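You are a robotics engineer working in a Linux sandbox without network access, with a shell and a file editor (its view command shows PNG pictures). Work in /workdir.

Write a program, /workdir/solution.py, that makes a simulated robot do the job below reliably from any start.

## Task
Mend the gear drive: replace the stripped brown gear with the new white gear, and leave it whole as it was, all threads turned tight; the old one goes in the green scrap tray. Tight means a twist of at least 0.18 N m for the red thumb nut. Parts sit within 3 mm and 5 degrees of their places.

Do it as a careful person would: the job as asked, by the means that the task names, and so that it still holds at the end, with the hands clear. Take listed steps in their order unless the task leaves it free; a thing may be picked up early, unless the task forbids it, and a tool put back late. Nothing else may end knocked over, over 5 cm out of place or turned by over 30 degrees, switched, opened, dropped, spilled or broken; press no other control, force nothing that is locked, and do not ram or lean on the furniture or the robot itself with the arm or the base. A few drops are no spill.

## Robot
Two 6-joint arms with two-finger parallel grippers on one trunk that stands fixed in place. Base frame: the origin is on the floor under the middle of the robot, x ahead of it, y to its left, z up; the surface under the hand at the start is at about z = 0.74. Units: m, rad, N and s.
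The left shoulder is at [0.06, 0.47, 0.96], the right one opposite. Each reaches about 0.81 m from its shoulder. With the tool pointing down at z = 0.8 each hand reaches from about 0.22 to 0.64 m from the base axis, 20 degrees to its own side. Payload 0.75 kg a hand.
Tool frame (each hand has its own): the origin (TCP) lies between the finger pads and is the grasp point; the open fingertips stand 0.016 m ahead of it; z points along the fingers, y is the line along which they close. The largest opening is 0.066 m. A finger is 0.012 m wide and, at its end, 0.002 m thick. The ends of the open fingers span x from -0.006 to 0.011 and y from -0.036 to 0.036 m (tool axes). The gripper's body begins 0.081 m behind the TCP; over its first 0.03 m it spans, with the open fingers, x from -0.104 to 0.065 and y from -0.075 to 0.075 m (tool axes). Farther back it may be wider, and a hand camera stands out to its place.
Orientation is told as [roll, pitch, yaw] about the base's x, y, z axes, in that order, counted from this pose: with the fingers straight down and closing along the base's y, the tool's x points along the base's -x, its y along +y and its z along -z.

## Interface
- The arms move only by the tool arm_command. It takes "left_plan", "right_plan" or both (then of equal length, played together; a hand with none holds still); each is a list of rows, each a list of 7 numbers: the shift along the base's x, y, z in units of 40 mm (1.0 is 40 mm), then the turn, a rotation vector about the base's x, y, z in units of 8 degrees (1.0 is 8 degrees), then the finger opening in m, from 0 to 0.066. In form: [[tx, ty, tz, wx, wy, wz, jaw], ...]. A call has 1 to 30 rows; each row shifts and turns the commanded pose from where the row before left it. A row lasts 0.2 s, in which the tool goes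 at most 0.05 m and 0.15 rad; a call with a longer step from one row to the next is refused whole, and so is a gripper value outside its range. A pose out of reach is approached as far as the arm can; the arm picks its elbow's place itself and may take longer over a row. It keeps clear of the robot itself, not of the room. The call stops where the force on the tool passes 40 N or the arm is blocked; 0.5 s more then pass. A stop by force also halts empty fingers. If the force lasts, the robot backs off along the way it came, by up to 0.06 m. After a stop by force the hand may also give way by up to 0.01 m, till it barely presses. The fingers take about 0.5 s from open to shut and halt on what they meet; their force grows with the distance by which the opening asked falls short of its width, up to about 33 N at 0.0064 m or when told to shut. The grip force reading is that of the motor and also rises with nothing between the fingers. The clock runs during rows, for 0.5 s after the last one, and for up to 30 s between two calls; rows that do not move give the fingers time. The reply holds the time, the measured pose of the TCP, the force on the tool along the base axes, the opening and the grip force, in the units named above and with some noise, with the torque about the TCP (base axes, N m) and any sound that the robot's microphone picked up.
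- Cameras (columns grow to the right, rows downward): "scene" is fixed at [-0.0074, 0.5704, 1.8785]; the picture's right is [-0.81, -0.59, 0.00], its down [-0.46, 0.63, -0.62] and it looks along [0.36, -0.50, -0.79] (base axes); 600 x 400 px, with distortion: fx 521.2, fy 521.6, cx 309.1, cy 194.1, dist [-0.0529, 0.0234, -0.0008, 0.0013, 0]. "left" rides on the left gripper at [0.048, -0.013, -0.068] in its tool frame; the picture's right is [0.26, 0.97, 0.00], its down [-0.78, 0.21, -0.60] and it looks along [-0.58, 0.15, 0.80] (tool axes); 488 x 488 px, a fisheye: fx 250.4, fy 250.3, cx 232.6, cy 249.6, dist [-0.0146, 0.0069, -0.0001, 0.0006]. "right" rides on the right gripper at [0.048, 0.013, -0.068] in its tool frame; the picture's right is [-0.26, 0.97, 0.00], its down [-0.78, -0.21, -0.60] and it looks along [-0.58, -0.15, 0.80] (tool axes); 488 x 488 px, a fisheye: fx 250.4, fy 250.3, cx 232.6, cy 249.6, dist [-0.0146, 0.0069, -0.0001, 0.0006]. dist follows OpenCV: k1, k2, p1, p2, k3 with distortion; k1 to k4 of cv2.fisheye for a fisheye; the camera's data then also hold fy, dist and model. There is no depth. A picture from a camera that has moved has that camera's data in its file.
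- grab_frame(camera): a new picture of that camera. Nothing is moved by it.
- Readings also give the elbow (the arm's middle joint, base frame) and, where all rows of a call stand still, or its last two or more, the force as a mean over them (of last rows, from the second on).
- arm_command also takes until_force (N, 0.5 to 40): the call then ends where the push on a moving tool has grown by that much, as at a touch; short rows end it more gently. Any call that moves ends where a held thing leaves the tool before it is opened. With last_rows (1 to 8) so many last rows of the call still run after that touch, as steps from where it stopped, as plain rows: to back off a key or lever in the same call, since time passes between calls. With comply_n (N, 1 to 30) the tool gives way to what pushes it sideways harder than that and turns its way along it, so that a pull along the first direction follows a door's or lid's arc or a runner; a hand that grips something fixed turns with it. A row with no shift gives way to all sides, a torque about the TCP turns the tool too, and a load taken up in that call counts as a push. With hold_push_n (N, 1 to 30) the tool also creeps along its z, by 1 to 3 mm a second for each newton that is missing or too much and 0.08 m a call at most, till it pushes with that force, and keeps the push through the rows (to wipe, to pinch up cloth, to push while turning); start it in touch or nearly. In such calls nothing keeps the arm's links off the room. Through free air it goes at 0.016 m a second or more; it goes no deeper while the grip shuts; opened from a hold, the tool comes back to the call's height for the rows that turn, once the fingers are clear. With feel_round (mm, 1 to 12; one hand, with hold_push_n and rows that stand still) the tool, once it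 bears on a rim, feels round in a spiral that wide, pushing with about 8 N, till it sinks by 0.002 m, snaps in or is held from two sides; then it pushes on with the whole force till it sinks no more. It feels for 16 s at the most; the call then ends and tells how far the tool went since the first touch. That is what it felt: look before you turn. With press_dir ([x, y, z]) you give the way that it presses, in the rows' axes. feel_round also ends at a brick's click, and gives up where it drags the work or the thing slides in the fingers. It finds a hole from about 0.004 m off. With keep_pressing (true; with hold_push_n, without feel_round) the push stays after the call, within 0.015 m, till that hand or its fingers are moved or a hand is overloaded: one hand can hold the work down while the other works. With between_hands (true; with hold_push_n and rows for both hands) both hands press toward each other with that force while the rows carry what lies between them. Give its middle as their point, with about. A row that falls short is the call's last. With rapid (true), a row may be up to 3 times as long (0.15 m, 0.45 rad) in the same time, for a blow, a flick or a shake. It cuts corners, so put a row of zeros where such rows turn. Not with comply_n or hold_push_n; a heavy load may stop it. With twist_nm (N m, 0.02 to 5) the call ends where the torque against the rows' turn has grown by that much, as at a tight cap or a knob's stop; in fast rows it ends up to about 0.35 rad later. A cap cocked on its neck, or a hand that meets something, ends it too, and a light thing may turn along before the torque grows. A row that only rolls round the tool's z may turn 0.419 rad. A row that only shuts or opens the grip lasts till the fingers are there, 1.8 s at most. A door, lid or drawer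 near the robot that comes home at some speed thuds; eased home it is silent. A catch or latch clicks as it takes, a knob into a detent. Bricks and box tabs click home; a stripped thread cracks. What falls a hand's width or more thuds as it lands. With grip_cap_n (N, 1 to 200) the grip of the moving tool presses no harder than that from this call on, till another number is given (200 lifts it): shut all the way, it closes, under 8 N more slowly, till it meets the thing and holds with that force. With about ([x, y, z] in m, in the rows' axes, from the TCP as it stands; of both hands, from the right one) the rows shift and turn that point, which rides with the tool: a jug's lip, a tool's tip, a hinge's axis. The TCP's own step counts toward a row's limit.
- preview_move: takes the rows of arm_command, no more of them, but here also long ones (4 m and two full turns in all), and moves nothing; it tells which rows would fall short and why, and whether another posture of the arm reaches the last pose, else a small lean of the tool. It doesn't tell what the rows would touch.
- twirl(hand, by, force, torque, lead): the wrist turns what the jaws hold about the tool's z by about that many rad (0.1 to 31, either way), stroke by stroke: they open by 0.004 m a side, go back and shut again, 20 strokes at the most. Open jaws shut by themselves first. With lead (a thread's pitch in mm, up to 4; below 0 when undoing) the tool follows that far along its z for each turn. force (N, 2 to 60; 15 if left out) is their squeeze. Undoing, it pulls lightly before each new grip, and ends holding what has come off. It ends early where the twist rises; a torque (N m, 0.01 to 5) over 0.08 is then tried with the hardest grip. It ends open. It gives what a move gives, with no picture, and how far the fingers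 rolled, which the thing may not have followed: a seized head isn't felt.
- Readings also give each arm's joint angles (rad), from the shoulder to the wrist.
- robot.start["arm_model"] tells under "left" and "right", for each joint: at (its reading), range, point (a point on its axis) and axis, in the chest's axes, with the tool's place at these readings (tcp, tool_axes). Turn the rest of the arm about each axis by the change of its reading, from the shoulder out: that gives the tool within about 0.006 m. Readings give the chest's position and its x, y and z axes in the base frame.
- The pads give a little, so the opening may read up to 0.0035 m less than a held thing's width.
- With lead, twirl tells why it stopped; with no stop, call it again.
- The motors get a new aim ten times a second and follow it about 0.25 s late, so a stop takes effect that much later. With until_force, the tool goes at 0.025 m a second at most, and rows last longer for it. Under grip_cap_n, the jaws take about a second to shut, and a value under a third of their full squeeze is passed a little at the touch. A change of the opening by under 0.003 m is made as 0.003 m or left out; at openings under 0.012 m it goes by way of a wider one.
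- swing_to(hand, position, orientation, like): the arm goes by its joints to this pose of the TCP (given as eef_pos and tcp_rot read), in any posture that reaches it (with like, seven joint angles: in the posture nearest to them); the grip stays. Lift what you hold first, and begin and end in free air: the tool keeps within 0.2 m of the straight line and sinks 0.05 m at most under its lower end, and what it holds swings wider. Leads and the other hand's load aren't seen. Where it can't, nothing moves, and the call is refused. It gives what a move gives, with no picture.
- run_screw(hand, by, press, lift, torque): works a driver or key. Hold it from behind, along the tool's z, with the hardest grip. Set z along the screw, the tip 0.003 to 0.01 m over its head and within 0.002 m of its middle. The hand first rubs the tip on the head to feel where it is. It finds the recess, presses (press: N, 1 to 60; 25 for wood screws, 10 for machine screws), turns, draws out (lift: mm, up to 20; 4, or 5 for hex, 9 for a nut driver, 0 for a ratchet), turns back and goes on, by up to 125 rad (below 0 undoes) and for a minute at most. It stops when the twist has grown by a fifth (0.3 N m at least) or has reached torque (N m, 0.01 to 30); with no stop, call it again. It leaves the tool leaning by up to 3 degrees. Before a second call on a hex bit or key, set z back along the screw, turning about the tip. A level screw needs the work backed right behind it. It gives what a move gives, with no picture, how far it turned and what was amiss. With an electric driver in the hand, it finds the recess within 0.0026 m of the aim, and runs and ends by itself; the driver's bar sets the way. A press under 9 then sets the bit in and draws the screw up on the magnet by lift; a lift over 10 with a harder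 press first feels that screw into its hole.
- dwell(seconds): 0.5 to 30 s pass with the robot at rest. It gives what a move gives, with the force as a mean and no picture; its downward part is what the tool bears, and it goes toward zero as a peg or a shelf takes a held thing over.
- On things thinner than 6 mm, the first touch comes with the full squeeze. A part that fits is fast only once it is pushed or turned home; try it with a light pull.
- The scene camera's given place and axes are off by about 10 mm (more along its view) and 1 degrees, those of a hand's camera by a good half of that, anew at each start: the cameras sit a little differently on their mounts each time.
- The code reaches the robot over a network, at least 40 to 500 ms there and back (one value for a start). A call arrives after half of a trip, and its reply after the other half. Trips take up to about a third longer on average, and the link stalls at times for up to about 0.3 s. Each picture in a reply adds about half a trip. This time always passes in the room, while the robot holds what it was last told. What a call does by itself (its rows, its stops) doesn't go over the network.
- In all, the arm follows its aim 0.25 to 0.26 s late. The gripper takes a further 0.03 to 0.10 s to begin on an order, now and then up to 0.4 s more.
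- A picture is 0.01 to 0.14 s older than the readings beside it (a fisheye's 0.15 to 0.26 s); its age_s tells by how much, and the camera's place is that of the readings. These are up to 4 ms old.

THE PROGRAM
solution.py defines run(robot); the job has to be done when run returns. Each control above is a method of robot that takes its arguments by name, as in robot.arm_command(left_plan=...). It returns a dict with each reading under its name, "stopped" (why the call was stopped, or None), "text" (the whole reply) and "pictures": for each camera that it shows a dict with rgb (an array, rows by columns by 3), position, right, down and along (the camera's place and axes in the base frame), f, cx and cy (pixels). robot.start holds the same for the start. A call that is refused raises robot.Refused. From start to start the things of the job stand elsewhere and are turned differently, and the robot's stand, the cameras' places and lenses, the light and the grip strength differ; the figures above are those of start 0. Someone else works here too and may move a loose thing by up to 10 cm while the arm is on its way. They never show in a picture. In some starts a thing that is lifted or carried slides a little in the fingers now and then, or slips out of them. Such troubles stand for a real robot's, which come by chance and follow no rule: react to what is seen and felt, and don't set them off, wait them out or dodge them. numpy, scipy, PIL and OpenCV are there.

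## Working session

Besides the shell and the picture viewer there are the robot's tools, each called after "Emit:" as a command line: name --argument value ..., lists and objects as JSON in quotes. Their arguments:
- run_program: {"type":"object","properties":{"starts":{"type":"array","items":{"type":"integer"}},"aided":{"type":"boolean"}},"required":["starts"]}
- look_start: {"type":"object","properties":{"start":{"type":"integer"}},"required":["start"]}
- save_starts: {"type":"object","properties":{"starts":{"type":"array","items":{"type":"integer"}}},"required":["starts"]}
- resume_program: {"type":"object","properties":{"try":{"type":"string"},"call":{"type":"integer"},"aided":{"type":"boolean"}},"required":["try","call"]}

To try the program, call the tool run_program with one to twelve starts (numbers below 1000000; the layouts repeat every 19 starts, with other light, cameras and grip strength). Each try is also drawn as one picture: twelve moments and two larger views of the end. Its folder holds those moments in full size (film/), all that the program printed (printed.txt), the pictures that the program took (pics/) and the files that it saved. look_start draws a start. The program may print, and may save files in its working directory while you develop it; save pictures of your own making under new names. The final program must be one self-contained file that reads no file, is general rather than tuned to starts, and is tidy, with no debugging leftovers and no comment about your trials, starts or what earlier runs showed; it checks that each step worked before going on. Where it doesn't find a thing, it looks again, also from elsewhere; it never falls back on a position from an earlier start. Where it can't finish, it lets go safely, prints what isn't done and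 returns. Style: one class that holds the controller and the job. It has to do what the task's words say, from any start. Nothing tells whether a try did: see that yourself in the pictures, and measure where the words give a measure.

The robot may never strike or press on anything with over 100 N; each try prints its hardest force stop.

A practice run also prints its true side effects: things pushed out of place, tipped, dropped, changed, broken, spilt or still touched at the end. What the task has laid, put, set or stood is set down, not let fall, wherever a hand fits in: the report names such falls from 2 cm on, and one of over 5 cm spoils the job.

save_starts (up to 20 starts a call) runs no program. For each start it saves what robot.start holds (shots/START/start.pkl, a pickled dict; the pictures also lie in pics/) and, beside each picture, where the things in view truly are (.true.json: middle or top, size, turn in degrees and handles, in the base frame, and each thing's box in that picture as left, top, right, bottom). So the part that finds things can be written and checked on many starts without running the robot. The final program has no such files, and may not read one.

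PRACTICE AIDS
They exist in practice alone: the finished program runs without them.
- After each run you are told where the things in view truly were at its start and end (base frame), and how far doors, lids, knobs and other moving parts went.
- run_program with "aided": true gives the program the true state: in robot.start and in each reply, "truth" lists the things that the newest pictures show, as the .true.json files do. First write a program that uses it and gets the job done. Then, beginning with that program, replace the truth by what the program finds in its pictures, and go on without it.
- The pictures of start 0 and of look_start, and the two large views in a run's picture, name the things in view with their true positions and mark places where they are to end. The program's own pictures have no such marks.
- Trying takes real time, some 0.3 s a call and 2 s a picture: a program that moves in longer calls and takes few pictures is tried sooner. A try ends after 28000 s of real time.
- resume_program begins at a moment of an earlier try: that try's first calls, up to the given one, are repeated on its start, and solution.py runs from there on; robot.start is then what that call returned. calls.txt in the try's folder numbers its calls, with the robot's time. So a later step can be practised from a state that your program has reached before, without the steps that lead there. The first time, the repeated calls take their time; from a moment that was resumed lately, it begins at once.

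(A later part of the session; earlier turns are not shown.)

```bash
cd /workdir && sed -n 860,1250p core.py
```

```text
        """The pose of the drive or the fingers in the camera, and its slope by the unknowns."""
        first, slope = 12 * HANDS.index(hand), np.zeros((6, len(self.state)))
        tool, jacobian = self.forward(hand, joints + self.offsets(hand))
        camera = tool @ self.mount(hand)
        thing = self.drive() if what == "drive" else tool

        def carried(motion, origin):
            spin = motion[3:].T
            return np.vstack([motion[:3] + np.cross(spin, thing[:3, 3] - origin).T, spin.T])

        slope[:, first + 6:first + 12] = -carried(np.kron(np.eye(2), tool[:3, :3]), camera[:3, 3])
        if what == "drive":
            slope[:, first:first + 6] = -carried(jacobian, tool[:3, 3])
            slope[[0, 1, 2, 5], [24, 25, 26, 27]] = 1
        return inverse(camera) @ thing, np.kron(np.eye(2), thing[:3, :3].T) @ slope

    def add_sighting(self, view, what, pose, matrix, vector):
        """Adds a fitted pose to the evidence, and solves for all unknowns again."""
        soften = np.linalg.inv(np.eye(6) + matrix @ VIEW_NOISE)
        self.sightings.append((view["hand"], view["joints"], what, pose, soften @ matrix, soften @ vector))
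        for _ in range(1 if view["hand"] in self.calibrated else 3):
            total, pull = self.prior_weight.copy(), self.prior_weight @ (self.prior - self.state)
            for hand, joints, kind, seen, weight, lean in self.sightings:
                expected, slope = self.predict(hand, joints, kind)
                total += slope.T @ weight @ slope
                pull += slope.T @ (lean - weight @ twist_of(inverse(seen) @ expected))
            self.covariance = np.linalg.inv(total)
            self.state = self.state + self.covariance @ pull

    def fit_drive(self, view, pose, doubt, starts):
        edges = np.vstack([EDGES["base"]] + [EDGES[part] + [*SEATS[part], 0, 0, 0, 0] for part in ("bridge", "nut")
                                             if part in self.seated and (part != "nut" or self.nut_rise == 0)])
        things, self.what = self.in_camera(view), "drive"

        def edges_at(place):
            shift = place @ inverse(things["base"])
            shown = self.visible(view, apply(place, edges[:, :3]), {
                name: other if name == self.held else shift @ other for name, other in things.items()})
            return edges[shown & (shown.sum() >= 40)]

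        return self.fit_shown(view, pose, doubt, edges_at, starts) or (pose, 0.0, None, None)

    def sight_drive(self, view):
        """Fits the drive in a view and, where that holds, learns from it."""
        pose, slope = self.predict(view["hand"], view["joints"], "drive")
        doubt = slope @ self.covariance @ slope.T + 4 * VIEW_NOISE
        found, share, *equations = self.fit_drive(view, pose, doubt, 6)
        if share > 0.55:
            self.add_sighting(view, "drive", found, *equations)
        return share > 0.55

    def drive_guesses(self, view):
        """Poses of the drive that would put its red nut on a blue bar of the bridge's size."""
        level = TABLE_Z + BASE_HEIGHT
        reds, blues = self.colours(view)["nut"], self.colours(view)["bridge"]
        count, labels = cv2.connectedComponents(cv2.dilate((reds | blues).astype(np.uint8), np.ones((3, 3))))
        guesses = []
        for label in range(1, count):
            red, blue = (np.argwhere(mask & (labels == label))[:, ::-1] for mask in (reds, blues))
            if len(red) < 25 or len(blue) < len(red):
                continue
            nut = self.on_level(view, red, level + 0.055)[:, :2]
            bar = self.on_level(view, blue, level + 0.04)[:, :2]
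            spreads, axes = np.linalg.eigh(np.cov(bar.T))
            if 0.003 < nut.std(0).mean() < 0.012 and 0.015 < np.sqrt(spreads[1]) < 0.06:
                for along in (axes[:, 1], -axes[:, 1]):
                    guesses.append(upright(*(nut.mean(0) + SHAFT_Y * along), level, np.arctan2(-along[0], along[1])))
        return guesses

    def lock_on_drive(self, hand, near):
        """Finds the drive from above with a hand that is not calibrated yet."""
        view = self.look_at(hand, np.r_[near[:2], TABLE_Z + BASE_HEIGHT], 0.17, roll=-self.bearing(hand, near) / 2)
        to_camera, fits = inverse(self.camera(view)), []
        for guess in self.drive_guesses(view):
            if length(guess[:2, 3] - near[:2]) > 0.15:
                continue
            doubt = doubt_of(guess, [0.003, 0.003, 0.01, 0.05, 0.05, 0.06], guess[:3, 3] + [0, 0, 0.055])
            fits.append((*self.fit_drive(view, to_camera @ guess, doubt, 12), guess))
        found, share, matrix, vector, guess = max(fits, key=lambda fit: fit[1], default=[0] * 5)
        if share < 0.6:
            return False
        if not self.calibrated:
            self.prior[[24, 25, 27]] = self.state[[24, 25, 27]] = *guess[:2, 3], np.arctan2(guess[1, 0], guess[0, 0])
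        self.add_sighting(view, "drive", found, matrix, vector)
        return True

    def survey(self, hand, places):
        """Calibrates a hand by looking at the drive from all round, and maps the table meanwhile."""
        if not any(self.attempt(self.lock_on_drive, hand, place) for place in places):
            raise Unfinished("the gear drive was not found")
        views = []
        for stance in SURVEY_STANCES:
            view = self.attempt(self.look_at, hand, self.drive()[:3, 3], *stance)
            if view and self.sight_drive(view):
                views.append(view)
            if len(views) == 5:
                break
        if len(views) < 3:
            raise Unfinished(f"the {hand} hand could not be calibrated on the drive")
        self.calibrated.add(hand)
        for view in views:
            self.map_table(view)

    def sweep(self, near):
        """Places spread over the work area, the nearest first."""
        places = [np.array([x, y, TABLE_Z]) for x in (0.33, 0.53) for y in (-0.3, -0.1, 0.1, 0.3)]
        return [np.r_[near[:2], TABLE_Z]] + sorted(places, key=lambda place: length(place[:2] - near[:2]))

    def prepare(self):
        """Calibrates both hands, and makes sure of the tray and the new gear before anything is taken apart."""
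        places = self.sweep(WORK_MIDDLE)
        for hand in HANDS:
            others = (self.attempt(self.look_at, hand, place, 0.2) for place in places)
            views = chain([self.view_of(hand, self.robot.start["pictures"][hand])], others)
            if not any(view and self.calibrate_mount(view) for view in views):
                raise Unfinished(f"the {hand} camera does not show its fingers")
        for hand in HANDS:
            self.survey(hand, places)
            places = [self.drive()[:3, 3] + [0, aside, 0] for aside in (0, 0.04, -0.04)]
        for part in ("tray", "white"):
            self.search(part)

    # ------------------------------------------------------------ finding loose things
    def candidates(self, view, part):
        """Places where the view shows a patch of the part's colour and about its size, each with how odd its size is."""
        count, labels, stats, middles = cv2.connectedComponentsWithStats(self.part_mask(view, part))
        eye, heights = self.camera(view)[:3, 3], self.heights(part, clutter=0)
        usual = {"bridge": 0.004, "tray": 0.01}.get(part, 2.2 * RADII[part] ** 2)
        ground = self.colours(view)["table"] | self.colours(view)["tray"] | self.taken(view, SOLIDS)
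        found = [(apply(pose, MIDDLES[part]), 0) for pose in self.standing_gears(view)] if part == "white" else []
        for label in range(1, count):
            ray = self.on_level(view, middles[label], self.table() + np.arange(0.1, -0.002, -0.002)[:, None])
            place = ray[max(0, np.argmax(ray[:, 2] < heights[self.cells(ray)] + 0.001) - 8)]
            area = stats[label, cv2.CC_STAT_AREA]
            size = area * (length(place - eye) / view["f"]) ** 2 / usual
            if area > 40 and 0.25 < size < 2.5:
                near = ndimage.distance_transform_edt(labels != label)
                if np.mean(ground[(near > 3) & (near < 9)]) > 0.6:
                    found.append((place, abs(np.log(size))))
        return [(place, odd) for place, odd in found if length(place[:2] - WORK_MIDDLE) < WORK_RADIUS]

    def close_up(self, view, part, place):
        """A small pinhole picture round a place: its camera, the part's patch in it and each pixel's weight."""
        eye = self.camera(view)[:3, 3]
        along = (place - eye) / length(place - eye)
        camera = frame(eye, Rotation.align_vectors([along], [[0, 0, 1]])[0].as_matrix())
        focus = 32 * length(place - eye) / (RADII[part] + 0.025)
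        grid = np.dstack([*np.meshgrid(*[np.arange(64) - 31.5] * 2), np.full((64, 64), focus)])
        pixels = self.project(view, grid @ camera[:3, :3].T @ self.camera(view)[:3, :3])
        patch = sample(self.part_mask(view, part) * np.float32(1), pixels) > 0.5
        labels = ndimage.label(ndimage.binary_dilation(patch))[0]
        nearby = np.hypot(grid[..., 0], grid[..., 1]) < 32 * RADII[part] / (RADII[part] + 0.025)
        sizes = np.bincount(labels[nearby & patch], minlength=1)
        patch &= (sizes > 0.1 * sizes.max())[np.minimum(labels, len(sizes) - 1)] & (labels < len(sizes))
        hidden = sample(self.taken(view, set(SOLIDS) - {part}) * np.float32(1), pixels)
        weight = np.where(patch, 1, (1 - 0.7 * hidden) * (1 - sample(self.blind(view) * np.float32(1), pixels)))
        return inverse(camera), focus, patch, weight

    @staticmethod
    def overlap(part, pose, close_ups):
        """How well the part's silhouette in this pose covers its patches: intersection over union."""
        total = 0
        for to_camera, focus, patch, weight in close_ups:
            drawn, seen = np.zeros((64, 64), np.uint8), to_camera @ pose
            for body in SOLIDS[part]:
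                points = apply(seen, body.corners)
                fill_hull(drawn, points[:, :2] / np.maximum(points[:, 2:], 0.01) * focus + 31.5)
            both = np.count_nonzero(drawn & patch)
            total += both / (np.vdot(weight, drawn) + np.count_nonzero(patch) - both + 10)
        return total / len(close_ups)

    def toothiness(self, view, pose):
        """How much of the picture's contrast round the white gear's rim, from 0 to 1, has the beat of its teeth."""
        radius, *faces, _ = CLUSTER[1]
        place, shares = inverse(self.camera(view)) @ pose, [0]
        for height in faces:
            points = apply(place, circle(radius, height, 8 * CLUSTER_TEETH)[:, :3])
            shown = self.visible(view, points, {**self.in_camera(view), "white": place}).reshape(-1, 32).all(1)
            shades = sample(view["image"].mean(2), self.project(view, points).reshape(-1, 32, 2))[shown]
            power = np.abs(np.fft.rfft(shades)[:, 1:]) ** 2
            shares.append((power[:, 3] / (power.sum(1) + 2000)).sum() / max(4, len(shades)))
        return max(shares)

    def standing_gears(self, view):
        """Poses in which the white gear stands on the table or on the drive, judged by its ring of teeth alone."""
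        (radius, _, top, _), cell = CLUSTER[1], 0.0008
        x, y = np.mgrid[-35:36, -35:36] * cell
        ring = np.exp(1j * CLUSTER_TEETH * np.arctan2(y, x) - ((np.hypot(x, y) - radius) / 0.001) ** 2)
        shade = view["image"].mean(2)
        detail = np.clip(shade - cv2.GaussianBlur(shade, (0, 0), 3), -15, 15)
        others = ndimage.binary_opening(self.colours(view)["brown"] | self.colours(view)["black"], iterations=4)
        detail[ndimage.binary_dilation(others, iterations=8) | self.blind(view) | self.taken(view, ["black", "brown"])] = 0
        for level in (self.table(), self.drive()[2, 3]):
            middle = self.on_level(view, (view["cx"], 0.7 * view["cy"]), level + top)
            grid = middle + cell * np.dstack([*np.mgrid[-250:250, -250:250], np.zeros((500, 500))])
            flat = sample(detail, self.project(view, apply(inverse(self.camera(view)), grid)))
            beat = np.abs(signal.fftconvolve(flat, ring, "same"))
            pose = frame(grid[np.unravel_index(beat.argmax(), beat.shape)] - [0, 0, top])
            if self.toothiness(view, pose) > 0.25:
                yield pose

    @staticmethod
    def triangulate(close_ups, place):
        """The point nearest to the rays through the middles of the patches."""
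        total, pull = 0.01 * np.eye(3), 0.01 * place
        for to_camera, focus, patch, _ in close_ups:
            if patch.any():
                camera = inverse(to_camera)
                ray = camera[:3, :3] @ np.r_[np.argwhere(patch).mean(0)[::-1] - 31.5, focus]
                across = np.eye(3) - np.outer(ray, ray) / (ray @ ray)
                total, pull = total + across, pull + across @ camera[:3, 3]
        return np.linalg.solve(total, pull)

    def likely_poses(self, part, close_ups, place):
        """The poses, of all ways that the part can lie, whose silhouettes fit best."""
        steps = np.arange(0, 2 * np.pi, np.pi / 12)
        if part in DRUMS:
            angles = [(yaw, 0, tilt) for tilt in steps[:13] for yaw in steps[::1 if np.sin(tilt) > 0.1 else 24]]
        else:
            angles = list(product(steps[:12], *([[0], [0]] if part == "tray" else [(0, 0.4, -0.4), steps[::2]])))
        poses = [frame(place, rotation) @ frame(-MIDDLES[part])
                 for rotation in Rotation.from_euler("ZXY", angles).as_matrix()]
        poses.sort(key=lambda pose: -self.overlap(part, pose, close_ups))
        chosen = []
        for pose in poses:
            if len(chosen) < 7 and all(pose[:3, 2] @ other[:3, 2] < 0.9 for other in chosen):
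                chosen.append(pose)
        random, spread = np.random.default_rng(0), np.array([0.004] * 3 + [0.2 * (part != "tray")] * 2 + [0.2])
        for pose in chosen:
            best, middle = self.overlap(part, pose, close_ups), pose @ frame(MIDDLES[part])
            for scale in np.geomspace(1, 0.08, 250):
                trial = moved(middle, scale * spread * random.normal(size=6) * (random.random(6) < 0.5))
                score = self.overlap(part, trial @ frame(-MIDDLES[part]), close_ups)
                if score > best:
                    best, middle = score, trial
            yield middle @ frame(-MIDDLES[part])

    def fit_views(self, views, part, pose, spread):
        """Fits a part to one view after the other. Gives its pose and the mean share."""
        doubt, shares = doubt_of(pose, spread, apply(pose, MIDDLES[part])), []
        for view in views:
            camera = self.camera(view)
            found, share, information = self.fit_part(view, part, inverse(camera) @ pose, doubt + VIEW_NOISE, 4)
            pose, doubt = camera @ found, np.linalg.inv(np.linalg.inv(doubt) + information)
            shares.append(share)
        return pose, np.mean(shares)

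    def stood_up(self, pose):
        """The pose made level, with its foot on the floor under it."""
        axis = np.cross(pose[:3, 2], (0, 0, 1))
        level = turn(axis / (length(axis) + 1e-12) * tilt_of(pose)) @ pose[:3, :3]
        return frame((*pose[:2, 3], self.floor(pose[:3, 3])), level)

    def likeness(self, views, part, pose, close_ups):
        """How well a pose explains the part's colour. The white gear, which has little, has to show its teeth."""
        overlap = self.overlap(part, pose, close_ups)
        if part != "white":
            return overlap
        return max(overlap, 0.8) if max(self.toothiness(view, pose) for view in views) > 0.22 else overlap - 0.3

    def hypotheses(self, views, part, close_ups, place):
        """The poses worth fitting for a part near a place, each with how far it may be off."""
        if part in SEATS and length(self.seat(part)[:2, 3] - place[:2]) < 0.03:
            yield self.seat(part), ON_SHAFT
        if part == "white":
            yield from ((pose, RESTING) for view in views for pose in self.standing_gears(view))
        poses = list(self.likely_poses(part, close_ups, place))
        enough = max(0.45, max(self.overlap(part, pose, close_ups) for pose in poses) - 0.12)
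        for pose in poses:
            if self.overlap(part, pose, close_ups) > enough:
                if part != "tray":
                    yield pose, ANYHOW
                if tilt_of(pose) < 0.35 and abs(pose[2, 3] - self.floor(pose[:3, 3])) < 0.012:
                    yield self.stood_up(pose), RESTING

    def recognise(self, views, part, place):
        """The part's pose from close views of a place, or None if it isn't there."""
        for _ in range(2):
            close_ups = [self.close_up(view, part, place) for view in views]
            place = self.triangulate(close_ups, place)
        heights, results = self.heights(part), []
        for start, spread in self.hypotheses(views, part, close_ups, place):
            found, share = self.fit_views(views, part, start, spread)
            likeness = self.likeness(views, part, found, close_ups)
            afloat = max(0, self.clearance(heights, found, CLOUDS[part]) - 0.002)
            sunk = max(0, self.table() - 0.002 - apply(found, CLOUDS[part])[:, 2].min())
            merit = likeness + share - 20 * (afloat + sunk) + 0.1 * (spread is not ANYHOW) + 0.01 * found[2, 2]
            self.tell(part, found, likeness, share, merit)
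            results.append((merit, found))
        merit, pose = max(results, key=lambda result: result[0], default=(0, None))
        return pose if merit > 1.25 else None

    def tell(self, *a):
        pass

    def note_found(self, part, pose):
        """Notes that a part was found on its seat or lying loose."""
        if part in SEATS and tilt_of(pose) < 0.15:
            offset = pose[:3, 3] - apply(self.drive(), SEATS[part])
            if length(offset[:2]) < 0.0035 and abs(offset[2]) < (0.011 if part == "nut" else 0.005):
                self.seated.add(part)
                if part == "nut":
                    self.nut_rise = float(np.clip(offset[2], 0, THREAD))
                return
        self.loose[part] = pose
        footprint = np.zeros(MAP_SHAPE, bool)
        footprint[self.cells(apply(pose, CLOUDS[part]))] = True
        self.covered &= ndimage.distance_transform_edt(~footprint) * CELL > 0.015

    def study(self, part, place):
        """Looks at a place from two sides, and notes the part if it lies there."""
        hand, distance = self.nearest_hand(place), 0.06 + 1.2 * RADII[part]
        views = [self.look_at(hand, place, distance, -side * 0.7, 0.1, side * 0.3) for side in (1, -1)]
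        pose = self.recognise(views, part, place)
        if pose is not None:
            self.note_found(part, pose)
            for view in views:
                self.map_table(view)
        return pose is not None

    def search(self, part):
        """Looks for a part, first where it was last seen and then all over the work area."""
        self.forget(part)
        near, tried = self.last_seen.get(part, self.drive())[:3, 3], []
        for target in self.sweep(near):
            view = self.attempt(self.look_at, self.nearest_hand(target), target, 0.22)
            found = self.candidates(view, part) if view else []
            for place, _ in sorted(found, key=lambda one: length(one[0] - near) + 0.1 * one[1])[:3]:
                if sum(length(place - other) < 0.03 for other in tried) < 2:
                    tried.append(place)
                    if self.attempt(self.study, part, place):
                        return
        raise Unfinished(f"the {NAMES[part]} was not found")

    def shows(self, view, part):
        """Whether a view shows a part where it is thought to be. If so, the pose of a loose one is refined."""
        pose = self.things()[part]
        spread = ON_SHAFT if part in self.seated else RESTING if tilt_of(pose) < 0.03 else ANYHOW
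        found, share = self.fit_views([view], part, pose, spread)
        likeness = self.likeness([view], part, found, [self.close_up(view, part, apply(found, MIDDLES[part]))])
        self.tell(part, found, likeness, share, None)
        there = share > 0.35 and share + likeness > 1.15
        if part in self.seated:
            return there and length(found[:3, 3] - pose[:3, 3]) < 0.004
        if there:
            self.loose[part] = found
        return there

    def confirm(self, view, part):
        """Makes sure of a part's place by this view or, as the arm may have been swaying, by a later one."""
        if not self.shows(view, part):
            self.call("dwell", seconds=0.5)
            if not self.shows(self.look(), part):
                self.forget(part)
                raise Mishap(f"the {NAMES[part]} is not where it was expected")

    def check_grip(self, view):
        """Finds how the part sits in the fingers, if it has slid or swung there."""
        part, point, mount, tool = self.held, self.pinch.point, self.mount(self.hand), self.tool(view)
        pivot, results = frame(apply(self.grip, point)), []
        close_ups = [self.close_up(view, part, apply(tool @ self.grip, MIDDLES[part]))]
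        for swing in (0, 0.2, -0.2, 0.4, -0.4, 0.6, -0.6, 0.8, -0.8):
            start = pivot @ nudge(np.array([0, 0, 0, 0, swing, 0])) @ inverse(pivot) @ self.grip
            doubt = doubt_of(start, IN_HAND + [0.002 * (swing != 0), 0, 0, 0, 0, 0], pivot[:3, 3])
            found, share, _ = self.fit_part(view, part, inverse(mount) @ start, doubt, 6)
            if swing == 0 or length(difference(mount @ found, self.grip)[3:]) > 0.15:
                merit = share + self.overlap(part, tool @ mount @ found, close_ups) + 0.08 * (swing == 0)
                results.append((merit, mount @ found))
        merit, found = max(results, key=lambda result: result[0])
        slid, swung = length(apply(found, point) - pivot[:3, 3]), length(difference(found, self.grip)[3:])
        self.tell_grip(results, slid, swung)
        if merit > 1.0 and (slid > 0.002 or swung > 0.06):
            self.grip = found

    # ------------------------------------------------------------ planning
    def grasps(self, part, pose):
        """All ways to take a part, as (cost, pinch, tool pose)."""
        for pinch in PINCHES[part]:
            angles = np.arange(24) * np.pi / 12 if pinch.axis is None else (np.array([0, 2]) + pinch.axis) * np.pi / 2
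            for angle in angles:
                closing = pose[:3, :2] @ [np.cos(angle), np.sin(angle)]
                if abs(closing[2]) > (0.72 if pinch.axis is not None else 0.2):
                    continue
                down = closing * closing[2] - [0, 0, 1]
                down /= length(down)
                for lean in LEANS:
                    rotation = np.c_[np.cross(closing, down), closing, down] @ turn((0, -lean, 0))
                    tool = frame(apply(pose, pinch.point), rotation) @ frame((-PAD_X, 0, -pinch.depth))
                    yield 1.5 * abs(lean) + 2 * abs(closing[2]) + 0.3 * (pinch is not PINCHES[part][0]), pinch, tool

    def free_spots(self, part):
```

```bash
cd /workdir && sed -n 1250,1640p core.py; cat dev.py; cat full.py b.sh r.sh ed.py
```

```text
    def free_spots(self, part):
        """Bare places on the table with their costs, the best first, and a map of the room round each cell."""
        free = self.bare & ~ndimage.binary_opening(self.covered, np.ones((3, 3)))
        free = ndimage.binary_closing(free, np.ones((3, 3))) & (self.heights(part) < self.table() + 0.001)
        room = ndimage.distance_transform_edt(free) * CELL
        seat = self.seat(part)[:3, 3]
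        need = 0.02 + min(np.ptp(CLOUDS[part], axis=0)[:2]) / 2
        index = np.argwhere(room > need)
        places = MAP_CORNER + CELL * index
        reach = np.linalg.norm(places - self.arm[self.nearest_hand(seat)]["shoulder"][:2], axis=1)
        costs = (3 * np.linalg.norm(places - seat[:2], axis=1) + 10 * np.maximum(0, reach - 0.55)
                 - 8 * np.minimum(room[tuple(index.T)] - need, 0.015) + 0.12)
        spots = []
        while len(places) and len(spots) < 30:
            best = costs.argmin()
            spots.append((costs[best], places[best]))
            apart = np.linalg.norm(places - places[best], axis=1) > 0.022
            places, costs = places[apart], costs[apart]
        return spots, room

    def site(self, part, where):
        """What placing a part needs to know: costs and places of its foot, the room round them, and the heights."""
        heights, room = self.heights(part), None
        if where == "table":
            spots, room = self.free_spots(part)
            spots = [(cost, np.r_[place, self.table()]) for cost, place in spots]
        elif where == "tray":
            spots = [(15 * np.hypot(x, y), apply(self.loose["tray"], (x, y, TRAY_FLOOR)))
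                     for x, y in product((0, 0.007, -0.007), (0, 0.01, -0.01))]
        else:
            spots = [(0, self.seat(part)[:3, 3])]
        return sorted(spots, key=lambda spot: spot[0]), room, heights

    def placing(self, hand, part, pinch, grip, where, site, budget=np.inf):
        """The best tool pose for putting down a part that is held thus, as (cost, pose); the pose may be None."""
        spots, room, heights = site
        gripper, load = self.gripper_cloud(hand, opening_for(pinch)), CLOUDS[part]
        level = inverse(grip)[:3, :3]
        needed = np.arctan2(-grip[0, 2], -grip[2, 2])
        yaws = np.arange(24) * np.pi / 12
        if where == "seat":
            if pinch is not PINCHES[part][0] or abs(needed) > 0.8:
                return budget, None
            leans, yaws = [needed], self.state[27] + (yaws if part in DRUMS else yaws[::12])
        else:
            leans = [lean for lean in (needed, *LEANS) if abs(lean) < 0.8]
        best = budget, None
        for lean in sorted(leans, key=lambda lean: abs(lean - needed)):
            held = frame(rotation=level @ turn((0, needed - lean, 0))) @ grip
            cloud = apply(held, load)
            middle = apply(held, MIDDLES[part])
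            held = frame((-middle[0], -middle[1], -cloud[:, 2].min())) @ held
            tool = held @ inverse(grip)
            if apply(tool, gripper)[:, 2].min() < 0.0015 and where != "seat":
                continue
            base = 4 * abs(lean - needed) + abs(lean) + 10 * (np.ptp(cloud[:, 2]) > 0.1)
            for (cost, place), yaw in product(spots, yaws):
                if base + cost >= best[0]:
                    break
                shift = upright(*place, yaw)
                pose = shift @ tool
                if self.stretch(hand, pose) > REACH or self.clearance(heights, pose, gripper) < 0.001:
                    continue
                if where != "seat" and self.clearance(heights, shift @ held, load) < -0.003:
                    continue
                if room is not None and room[self.cells(apply(shift @ held, load))].min() < 0.018:
                    continue
                top = raised(pose, max(0, 0.003 - self.clearance(heights, shift @ held, load)))
                if base + cost + max(0, self.stretch(hand, top) - 0.565) * 30 < best[0]:
                    total = base + cost + self.strain(hand, top)
                    best = (total, pose) if total < best[0] else best
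        return best

    def plan(self, part, where):
        """The best hand, pinch and tool pose for taking a part so that it can be put there; None if there is none."""
        pose, site, heights = self.things()[part], self.site(part, where), self.heights(part)
        lift = max(0, 0.003 - self.clearance(site[2], pose, CLOUDS[part]))
        options = []
        for (cost, pinch, tool), hand in product(list(self.grasps(part, pose)), HANDS):
            stretch = self.stretch(hand, raised(tool, lift))
            if stretch < REACH:
                options.append((cost + 0.2 * (hand != self.hand), max(0, stretch - 0.565) * 30, hand, pinch, tool))
        best, placings = (np.inf, None), {}
        for cost, least, hand, pinch, tool in sorted(options, key=lambda option: option[0] + option[1]):
            grip = inverse(tool) @ pose
            key = hand, pinch.point, pinch.axis is None or grip[1, pinch.axis] > 0, *grip[[0, 2], 2].round(1)
            if cost + least + placings.get(key, 0) >= best[0]:
                continue
            gripper = self.gripper_cloud(hand, opening_for(pinch))
            if self.clearance(heights, tool, gripper) < 0.001 or any(
                    inside(part, apply(inverse(pose) @ raised(tool, height), gripper), 0.0005)
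                    for height in (0, 0.005, 0.01, 0.02, 0.03)):
                continue
            cost += self.strain(hand, raised(tool, lift))
            if cost < best[0]:
                if key not in placings:
                    placings[key] = self.placing(hand, part, pinch, grip, where, site, best[0] - cost + 0.5)[0]
                if cost + placings[key] < best[0]:
                    best = cost + placings[key], (hand, pinch, tool)
        return best[1]

    # ------------------------------------------------------------ handling
    def lift_clear(self):
        """Draws the hand, and what it holds, straight up off the shafts."""
        if self.move(self.within_reach(self.hand, self.clear_of(self.tool(), 0.008)), stride=0.006):
            raise Mishap("the hand is held down")

    def pick(self, part, hand, pinch, tool):
        self.use(hand)
        grip = inverse(tool) @ self.things()[part]
        self.set_jaw(opening_for(pinch))
        self.travel(self.clear_of(raised(tool, 0.045), 0.012))
        view = self.look()
        if part in self.seated:
            self.sight_drive(view)
        self.confirm(view, part)
        tool = self.things()[part] @ inverse(grip)
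        self.descend(tool, (0.03, 0.018))
        if part not in self.seated:
            self.confirm(self.look(), part)
            tool = self.things()[part] @ inverse(grip)
        if not self.descend(tool, (0.009, 0.004, 0), until_force=20) and self.tool()[2, 3] > tool[2, 3] + 0.004:
            self.forget(part)
            raise Mishap(f"the fingers met something over the {NAMES[part]}")
        self.settle(tool, near=0.0015)
        grip = inverse(self.tool()) @ self.things()[part]
        grip[1, 3] -= apply(grip, pinch.point)[1]
        self.forget(part)
        if abs(self.set_jaw(0) - pinch.width) > 0.003:
            raise Mishap(f"the fingers missed the {NAMES[part]}")
        self.held, self.pinch, self.grip = part, pinch, grip
        self.lift_clear()

    def let_go(self):
        self.held = None
        self.set_jaw(opening_for(self.pinch))
        self.move(self.within_reach(self.hand, raised(self.tool(), 0.045)), stride=0.01)

    def aim(self, where):
        tool = self.placing(self.hand, self.held, self.pinch, self.grip, where, self.site(self.held, where))[1]
        if tool is None:
            raise Mishap(f"the {NAMES[self.held]} can't be put on the {where} as it is held")
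        return tool

    def put(self, where):
        """Carries the held part to a bare spot, the tray or its seat, lowers it till it bears and lets go."""
        part = self.held
        if part == "nut" and where == "seat":
            self.nut_rise = THREAD
        tool = self.aim(where)
        for _ in range(3):
            self.travel(self.clear_of(tool, 0.02))
            view, before = self.look(), tool
            self.check_grip(view)
            if where == "tray":
                self.confirm(view, "tray")
            tool = self.aim(where)
            if length(difference(tool, before)[:3]) < 0.008 and length(difference(tool, before)[3:]) < 0.2:
                break
        hover = self.within_reach(self.hand, self.clear_of(tool, 0.003))
        self.descend(hover, (0.011, 0.005, 0) if where == "seat" else (0.008, 0))
        self.settle(hover, near=0.001 if where == "seat" else 0.003)
        for force in (12, 18):
            self.move(raised(tool, -0.003), stride=0.004, until_force=force)
            if self.tool()[2, 3] < tool[2, 3] + (0.0015 if force < 15 else 0.005):
                break
        else:
            if where == "table":
                self.bare[self.cells(apply(tool @ self.grip, CLOUDS[part]))] = False
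            self.lift_clear()
            raise Mishap(f"the {NAMES[part]} did not go all the way down")
        pose = self.tool() @ self.grip
        self.last_seen[part] = pose
        self.let_go()
        if where == "seat":
            self.seated.add(part)
        elif tilt_of(pose) < 0.6:
            self.loose[part] = self.stood_up(pose)
        else:
            return
        self.confirm(self.look(), part)

    def arrived(self, part, where):
        if where == "seat":
            return part in self.seated and (part != "nut" or self.nut_twist >= TIGHT)
        if part not in self.loose:
            return False
        pose = self.loose[part]
        if where == "table":
            return tilt_of(pose) < 0.03 and pose[2, 3] < self.table() + 0.005
        cloud = apply(inverse(self.loose["tray"]) @ pose, CLOUDS[part])
        return (np.abs(cloud[:, :2]).max(0) < [0.05, 0.055]).all() and cloud[:, 2].min() < TRAY_FLOOR + 0.006

    def take(self, part, where):
        """Picks a part up for its place or, if it must be stood up or gripped anew first, for the table."""
        ready = where != "seat" or tilt_of(self.things()[part]) < 0.03
        for goal in dict.fromkeys((where if ready else "table", "table")):
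            plan = self.plan(part, goal)
            if plan:
                self.pick(part, *plan)
                return goal
        self.forget(part)
        raise Mishap(f"the fingers can't get at the {NAMES[part]}")

    def bring(self, part, where):
        """Does whatever is next for a part till it is seen to be where it belongs."""
        goal, misses = where, 0
        for _ in range(MOST_MOVES):
            if self.held:
                misses += 1
                self.attempt(self.put, "table" if misses > 2 or goal == "tray" and goal not in self.loose else goal)
                continue
            for needed in ("tray", part) if where == "tray" else (part,):
                if needed not in self.things():
                    self.search(needed)
            if self.arrived(part, where):
                return
            goal, misses = where, 0
            if part == "nut" and part in self.seated:
                self.attempt(self.screw_down if where == "seat" else self.unscrew)
            else:
                goal = self.attempt(self.take, part, where) or "table"
        raise Unfinished(f"the {NAMES[part]} would not go where it belongs")

    def attempt(self, step, *arguments):
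        """Gives what a step gives. After a mishap it tells of it, backs off and gives None."""
        try:
            return step(*arguments)
        except Mishap as trouble:
            print(f"Mishap: {trouble}.")
        try:
            if not self.held and self.jaw[self.hand] == 0:
                self.set_jaw(opening_for(self.pinch))
            self.move(self.within_reach(self.hand, self.clear_of(raised(self.tool(), 0.01), 0.01)), stride=0.008)
        except Mishap as trouble:
            print(f"Mishap: {trouble}.")
        return None

    # ------------------------------------------------------------ the thumb nut
    def on_nut(self, yaw, rise):
        """The tool's pose round the nut. Near the end of the arm's reach it leans a little, alike at every yaw."""
        pinch, middle = PINCHES["nut"][0], apply(self.drive(), np.add(SEATS["nut"], PINCHES["nut"][0].point))
        held, facing = frame((-PAD_X, 0, -pinch.depth)), pointing(self.bearing(self.hand, middle))
        lean = self.within_reach(self.hand, raised(frame(middle, facing) @ held, THREAD))[:3, :3] @ facing.T
        return raised(frame(middle, lean @ pointing(yaw)) @ held, rise)

    def reach_nut(self):
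        """Brings the nearer hand's open fingers round the nut. Gives the yaw in the middle of its wrist's range."""
        self.use(self.nearest_hand(self.seat("nut")[:3, 3]))
        self.pinch, middle = PINCHES["nut"][0], self.bearing(self.hand, self.seat("nut")[:3, 3])
        if self.on_nut(middle, 0)[2, 2] > -np.cos(0.15):
            raise Unfinished("the red thumb nut is out of reach")
        self.set_jaw(opening_for(self.pinch))
        self.travel(self.on_nut(middle, self.nut_rise + 0.035))
        view = self.look()
        self.sight_drive(view)
        self.confirm(view, "nut")
        if not self.descend(self.on_nut(middle, self.nut_rise), (0.02, 0.008, 0)):
            raise Mishap("the fingers met something over the red thumb nut")
        joints = self.read_joints(self.hand)
        return middle - joints[5] * self.forward(self.hand, joints)[1][5, 5], middle

    def roll(self, start, end, rises, step, **options):
        count = int(abs(end - start) / step) + 1
        path = [self.on_nut(start + share * (end - start), rises[0] + share * (rises[1] - rises[0]))
                for share in np.arange(1, count + 1) / count]
        return self.follow(path, rest=1, rapid=True, **options)

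    def grip_nut(self, now, yaw):
        """Opens, rolls from one yaw to the other and grips the nut there."""
        self.set_jaw(opening_for(self.pinch))
        self.roll(now, yaw, [self.nut_rise] * 2, 0.4)
        self.settle(self.on_nut(yaw, self.nut_rise), near=0.0012)
        if abs(self.set_jaw(0) - self.pinch.width) > 0.003:
            raise Mishap("the fingers missed the red thumb nut")

    def nut_is_free(self):
        """Pulls lightly on the gripped nut. If it comes up, it is in hand."""
        tool, pull = self.tool(), np.array([0, 0, 0.007, 0, 0, 0])
        self.play([pull], 1)
        if self.tool()[2, 3] < tool[2, 3] + 0.003:
            self.play([-pull])
            return False
        self.forget("nut")
        self.held, self.grip = "nut", inverse(tool) @ frame(apply(tool, (PAD_X, 0, self.pinch.depth))) @ frame(
            np.negative(self.pinch.point))
        self.lift_clear()
        return True

    def unscrew(self):
        middle, yaw = self.reach_nut()
        lead = PITCH * ROLL_LIMIT / np.pi
        for _ in range(2 * THREAD_TURNS + 4):
            self.grip_nut(yaw, middle - ROLL_LIMIT)
            yaw, rises = middle + ROLL_LIMIT, (self.nut_rise, min(self.nut_rise + lead, THREAD))
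            if self.roll(middle - ROLL_LIMIT, yaw, rises, 0.3):
                raise Mishap("the red thumb nut would not turn")
            self.nut_rise = rises[1]
            if self.nut_rise >= THREAD and self.nut_is_free():
                return
        raise Unfinished("the red thumb nut would not come off")

    def twist(self):
        return self.reply[self.hand + "_moment"][2]

    def screw_down(self):
        """Runs the nut down its thread till it is snug, and tightens it."""
        middle, yaw = self.reach_nut()
        lead, drags = PITCH * ROLL_LIMIT / np.pi, []
        for stroke in range(2 * THREAD_TURNS):
            self.grip_nut(yaw, middle + ROLL_LIMIT)
            press = 0.001 * (stroke == 0)
            rises = self.nut_rise - press, max(self.nut_rise - lead, 0) - press
            snug = self.roll(middle + ROLL_LIMIT, middle - ROLL_LIMIT, rises, 0.3, twist_nm=0.16)
            yaw = middle + (self.tool_yaw() - middle + np.pi) % (2 * np.pi) - np.pi
            self.nut_rise = max(0, self.nut_rise - PITCH * (middle + ROLL_LIMIT - yaw) / (2 * np.pi))
            if not snug:
                drags.append(self.twist())
            elif self.nut_rise < 2 * PITCH:
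                self.nut_rise = 0.0
                self.tighten(yaw, max(yaw, middle - 1.5), np.median(drags or [WRIST_DRAG]))
                return
            if stroke == 1 and self.nut_is_free():
                raise Mishap("the red thumb nut did not take on its thread")
        self.forget("nut")
        raise Mishap("the red thumb nut does not get snug")

    def tighten(self, now, yaw, drag):
        """Grips the snug nut anew and turns it by little steps till it bears well over the twist that is asked."""
        self.grip_nut(now, yaw)
        borne = 0.0
        for _ in range(12):
            self.play([np.array([0, 0, 0, 0, 0, -0.06])], 3)
            borne = max(borne, self.twist() - drag)
            if borne > 1.6 * TIGHT:
                break
        self.let_go()
        self.confirm(self.look(), "nut")
        self.nut_twist = borne if borne > 1.2 * TIGHT else 0.0

    def tool_yaw(self):
        return np.arctan2(-self.tool()[0, 1], self.tool()[1, 1])

    # ------------------------------------------------------------ the job
    def leave(self):
        """Sets down whatever is still in hand, and takes both hands clear."""
        for _ in range(3):
            if self.held:
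                self.attempt(self.put, "table")
        if self.held:
            self.attempt(lambda: self.move(raised(self.tool(), self.table() - self.tool()[2, 3]), until_force=15))
            self.attempt(self.let_go)
        for hand in sorted(HANDS, key=lambda other: other != self.hand):
            self.attempt(self.withdraw, hand)

    def mend(self):
        steps = list(STEPS)
        try:
            self.prepare()
            while steps:
                self.bring(*steps[0])
                del steps[0]
                if len(steps) == 1:
                    self.forget("tray")
                    self.forget("brown")
            print(f"The drive is mended and the old gear is in the tray. The nut bore about {self.nut_twist:.2f} N m.")
        except Unfinished as reason:
            print(f"Giving up: {reason}.")
            for part, where in dict(steps).items():
                print(f"Not done: the {NAMES[part]} is not known to be {PLACES[where]}.")
        self.leave()
import pickle, os, sys, time, copy, traceback
np.set_printoptions(precision=4, suppress=True, linewidth=170)
import builtins
_LOG = []
def print(*a, **k):
    if globals().get('OFFLINE'): return builtins.print(*a, **k)
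    t = ' '.join(map(str, a))
    with open('log.txt', 'a') as f: f.write(t + '\n')
    if not t.startswith((' ', 'MARK', '==')): builtins.print(t)
K = np.array([1e3, 1e3, 1e3, 57.3, 57.3, 57.3])
class Dev(GearMender):
    draw = True
    def note(self, what, view, pose, edges, share, before=None):
        if getattr(self, 'quiet', False): return
        self.count = getattr(self, 'count', 0) + 1
        d = '' if before is None else (twist_of(inverse(before) @ pose) * K).round(1)
        print(f'    fit {self.count} v{view.get("n")} {what} n={len(edges)} share={share:.2f} {d}')
        if self.draw:
            im = cv2.resize(view['rgb'][..., ::-1], None, fx=2, fy=2, interpolation=cv2.INTER_CUBIC)
            for u in self.project(view, apply(pose, edges[:, :3])):
                cv2.circle(im, (int((2 * u[0] + .5) * 8), int((2 * u[1] + .5) * 8)), 8, (0, 255, 0), -1, cv2.LINE_AA, 3)
            os.makedirs('fits', exist_ok=True); cv2.imwrite(f'fits/{self.count:03d}_{what}.jpg', im)
    def tell(self, part, pose, overlap, share, merit):
        print(f'   = {part} mid {apply(pose, MIDDLES[part]).round(4)} tilt {np.degrees(tilt_of(pose)):.0f} iou {overlap:.2f} share {share:.2f}', '' if merit is None else f'merit {merit:.2f}', self.true(part))
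    def true(self, part):
        for t in self.reply.get('truth', []):
            if NAMES[part].split()[0] in t['name'] and NAMES[part].split()[-1] in t['name'] and 'centre' in t and 'blue tray' not in t['name']: return f"T {t['centre']} {t['yaw']} {t['tilt']}"
        return ''
    def snap(self):
        r = self.robot.grab_frame(camera=self.hand)
        if 'truth' in r: self.reply = dict(self.reply, truth=r['truth'])
        v = self.view_of(self.hand, r['pictures'][self.hand])
        self.views = getattr(self, 'views', []); v['n'] = len(self.views)
        self.views.append(({k: x for k, x in v.items() if k != 'image'}, self.snapshot(False)))
        return v
    def snapshot(self, full=True):
        keys = [k for k in self.__dict__ if k not in ('robot', 'views', 'reply', 'moves') and (full or k != 'sightings')]
        d = copy.deepcopy({k: self.__dict__[k] for k in keys})
        d['reply'] = {k: x for k, x in self.reply.items() if k not in ('pictures', 'text')}
        d['pinch'] = None if self.pinch is None else tuple(self.pinch)
        d['bare'] = np.packbits(self.bare); d['covered'] = np.packbits(self.covered)
        return d
    def mark(self, name):
        pickle.dump(self.snapshot(), open(f'mark_{name}.pkl', 'wb')); print('MARK', name, 't', self.reply['time_s'])
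    def dump(self):
        pickle.dump(getattr(self, 'views', []), open('views.pkl', 'wb')); pickle.dump(getattr(self, 'moves', []), open('moves.pkl', 'wb'))
    @classmethod
    def restore(cls, robot, path):
        s = cls.__new__(cls); s.__dict__.update(pickle.load(open(path, 'rb')) if isinstance(path, str) else path); s.robot = robot
        if robot is not None: s.reply = robot.start
        s.__dict__.setdefault('nut_twist', 0.0); s.last_seen = {k: p if p.shape == (4, 4) else frame(p) for k, p in s.last_seen.items()}
        if s.pinch is not None: s.pinch = next((p for ps in PINCHES.values() for p in ps if p.point == s.pinch[0]), Pinch(*s.pinch))
        s.bare, s.covered = (np.unpackbits(a).reshape(MAP_SHAPE).astype(bool) for a in (s.bare, s.covered))
        return s
    def show(self, tag='', goal=None):
        r = self.reply; T = self.tool(); h = self.hand
        e = '' if goal is None else 'err ' + str((difference(goal, T) * K).round(1))
        print('  ', tag, 't', r['time_s'], h, (apply(inverse(self.drive()), T[:3, 3]) * 1e3).round(1), e, 'F', r[h + '_force'], 'Mz', r[h + '_moment'][2], 'g', r[h + '_grip_width'], r[h + '_finger_force'], self.true('nut') if 'nut' in self.seated and self.pinch is PINCHES['nut'][0] else '')
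    def said(self):
        known = ('time_s', 'left_', 'right_', 'chest', 'left joints', 'right joints')
        print('   said:', [l for l in self.reply['text'].split('\n') if not l.startswith(known)])
    def call(self, control, **arguments):
        try: return super().call(control, **arguments)
        finally:
            s = self.reply.get('stopped')
            if s: print('   STOP t', self.reply['time_s'], s[:110])
    def set_jaw(self, opening):
        before = self.jaw[self.hand]; w = super().set_jaw(opening)
        if before != opening and (opening == 0 or before == 0): self.show('shut' if opening == 0 else 'open')
        return w
    def plan(self, part, where):
        t = time.process_time(); p = super().plan(part, where)
        print(f'  plan {part}->{where} {time.process_time()-t:.1f}s', p and (p[0], p[1].point, 'z', p[2][:3, 2].round(2), 'y', p[2][:3, 1].round(2), round(self.stretch(p[0], p[2]), 3)))
        return p
    def aim(self, where):
        t = super().aim(where); P = t @ self.grip
        print(f'  aim {where}', P[:3, 3].round(4), 'tilt %.0f' % np.degrees(tilt_of(P)), 'z', t[:3, 2].round(2), 'grip', (apply(self.grip, self.pinch.point) * 1e3).round(1), 'pitch %.1f' % np.degrees(np.arctan2(-self.grip[0, 2], -self.grip[2, 2])))
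        return t
    def bring(self, part, where):
        print('==', part, where); self.mark(f'{part}_{where}'); super().bring(part, where)
    def nut_is_free(self):
        self.show('before pull'); r = super().nut_is_free(); self.show(f'after pull {r}'); return r
    def play(self, steps, rest=0, **o):
        r = super().play(steps, rest, **o)
        if len(steps) == 1 and not o and self.jaw[self.hand] == 0 and not self.held: self.show('  play ' + str((steps[0] * K).round(1)))
        return r
    def roll(self, *a, **o):
        r = super().roll(*a, **o)
        if self.jaw[self.hand] == 0: self.show(f'rolled yaw {self.tool_yaw():.2f}')
        return r
    def tell_grip(self, results, slid, swung):
        print('   grip merits', np.round([r[0] for r in results], 2), 'slid %.1f swung %.1f' % (slid * 1e3, swung * 57.3))
    def check_grip(self, view):
        self.quiet = True; super().check_grip(view); self.quiet = False
        P = inverse(self.mount(self.hand)) @ self.grip; E = self.outline(self.held, P)
        self.note('held', view, P, E[self.visible(view, apply(P, E[:, :3]), self.in_camera(view))], 0)
    def follow(self, path, rest=2, **o):
        h = self.hand; q0 = self.read_joints(h); lag0 = self.lag[h].copy(); q = q0; Q = []
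        for p in path: q = self.solve(h, p, q + self.offsets(h))[0] - self.offsets(h); Q.append(q)
        n = len(getattr(self, 'sent', [])); r = super().follow(path, rest, **o)
        self.moves = getattr(self, 'moves', []); self.moves.append(dict(h=h, q0=q0, lag0=lag0, Q=np.array(Q), q1=self.read_joints(h), stop=r, o=o, t=self.reply['time_s'], held=self.held, jaw=self.jaw[h], F=self.reply[h + '_force']))
        return r
    def settle(self, goal, near, tries=3):
        e0 = difference(goal, self.tool()); t0 = self.reply['time_s']; super().settle(goal, near, tries)
        print('     settle', (e0 * K).round(1), '->', (difference(goal, self.tool()) * K).round(1)[:3], '%.1fs' % (self.reply['time_s'] - t0))
    def unscrew(self):
        self.mark('unscrew'); return super().unscrew()
    def screw_down(self):
        self.mark('screw'); return super().screw_down()
def guarded(m, job):
    try: job()
    except Exception: print(traceback.format_exc()[-700:])
    finally: m.dump(); m.mark('end')
def run(robot):
    m = Dev(robot); guarded(m, m.mend)
#!/bin/bash
cd /workdir && cat core.py dev.py ${1:-full.py} > solution.py && python -c "import solution"
#!/bin/bash
# r.sh run mark firststep
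cd /workdir; sed -e "s/RUN/$1/; s/MARK/$2/; s/FROM/$3/" res.py > res_.py; ./b.sh res_.py; ./marks.sh $1 | grep " $2 "
"""tiny editing helpers: from ed import *; rep(..); between(..); save()"""
class _S: s=open('/workdir/core.py').read()
def rep(a,b,n=1):
    assert _S.s.count(a)>=1,a
    assert n==0 or _S.s.count(a)==n,(a,_S.s.count(a))
    _S.s=_S.s.replace(a,b)
def between(a,b,new):
    assert _S.s.count(a)==1,(a,_S.s.count(a))
    i=_S.s.index(a); j=_S.s.index(b,i); _S.s=_S.s[:i]+new+_S.s[j:]
def save(): open('/workdir/core.py','w').write(_S.s)
```

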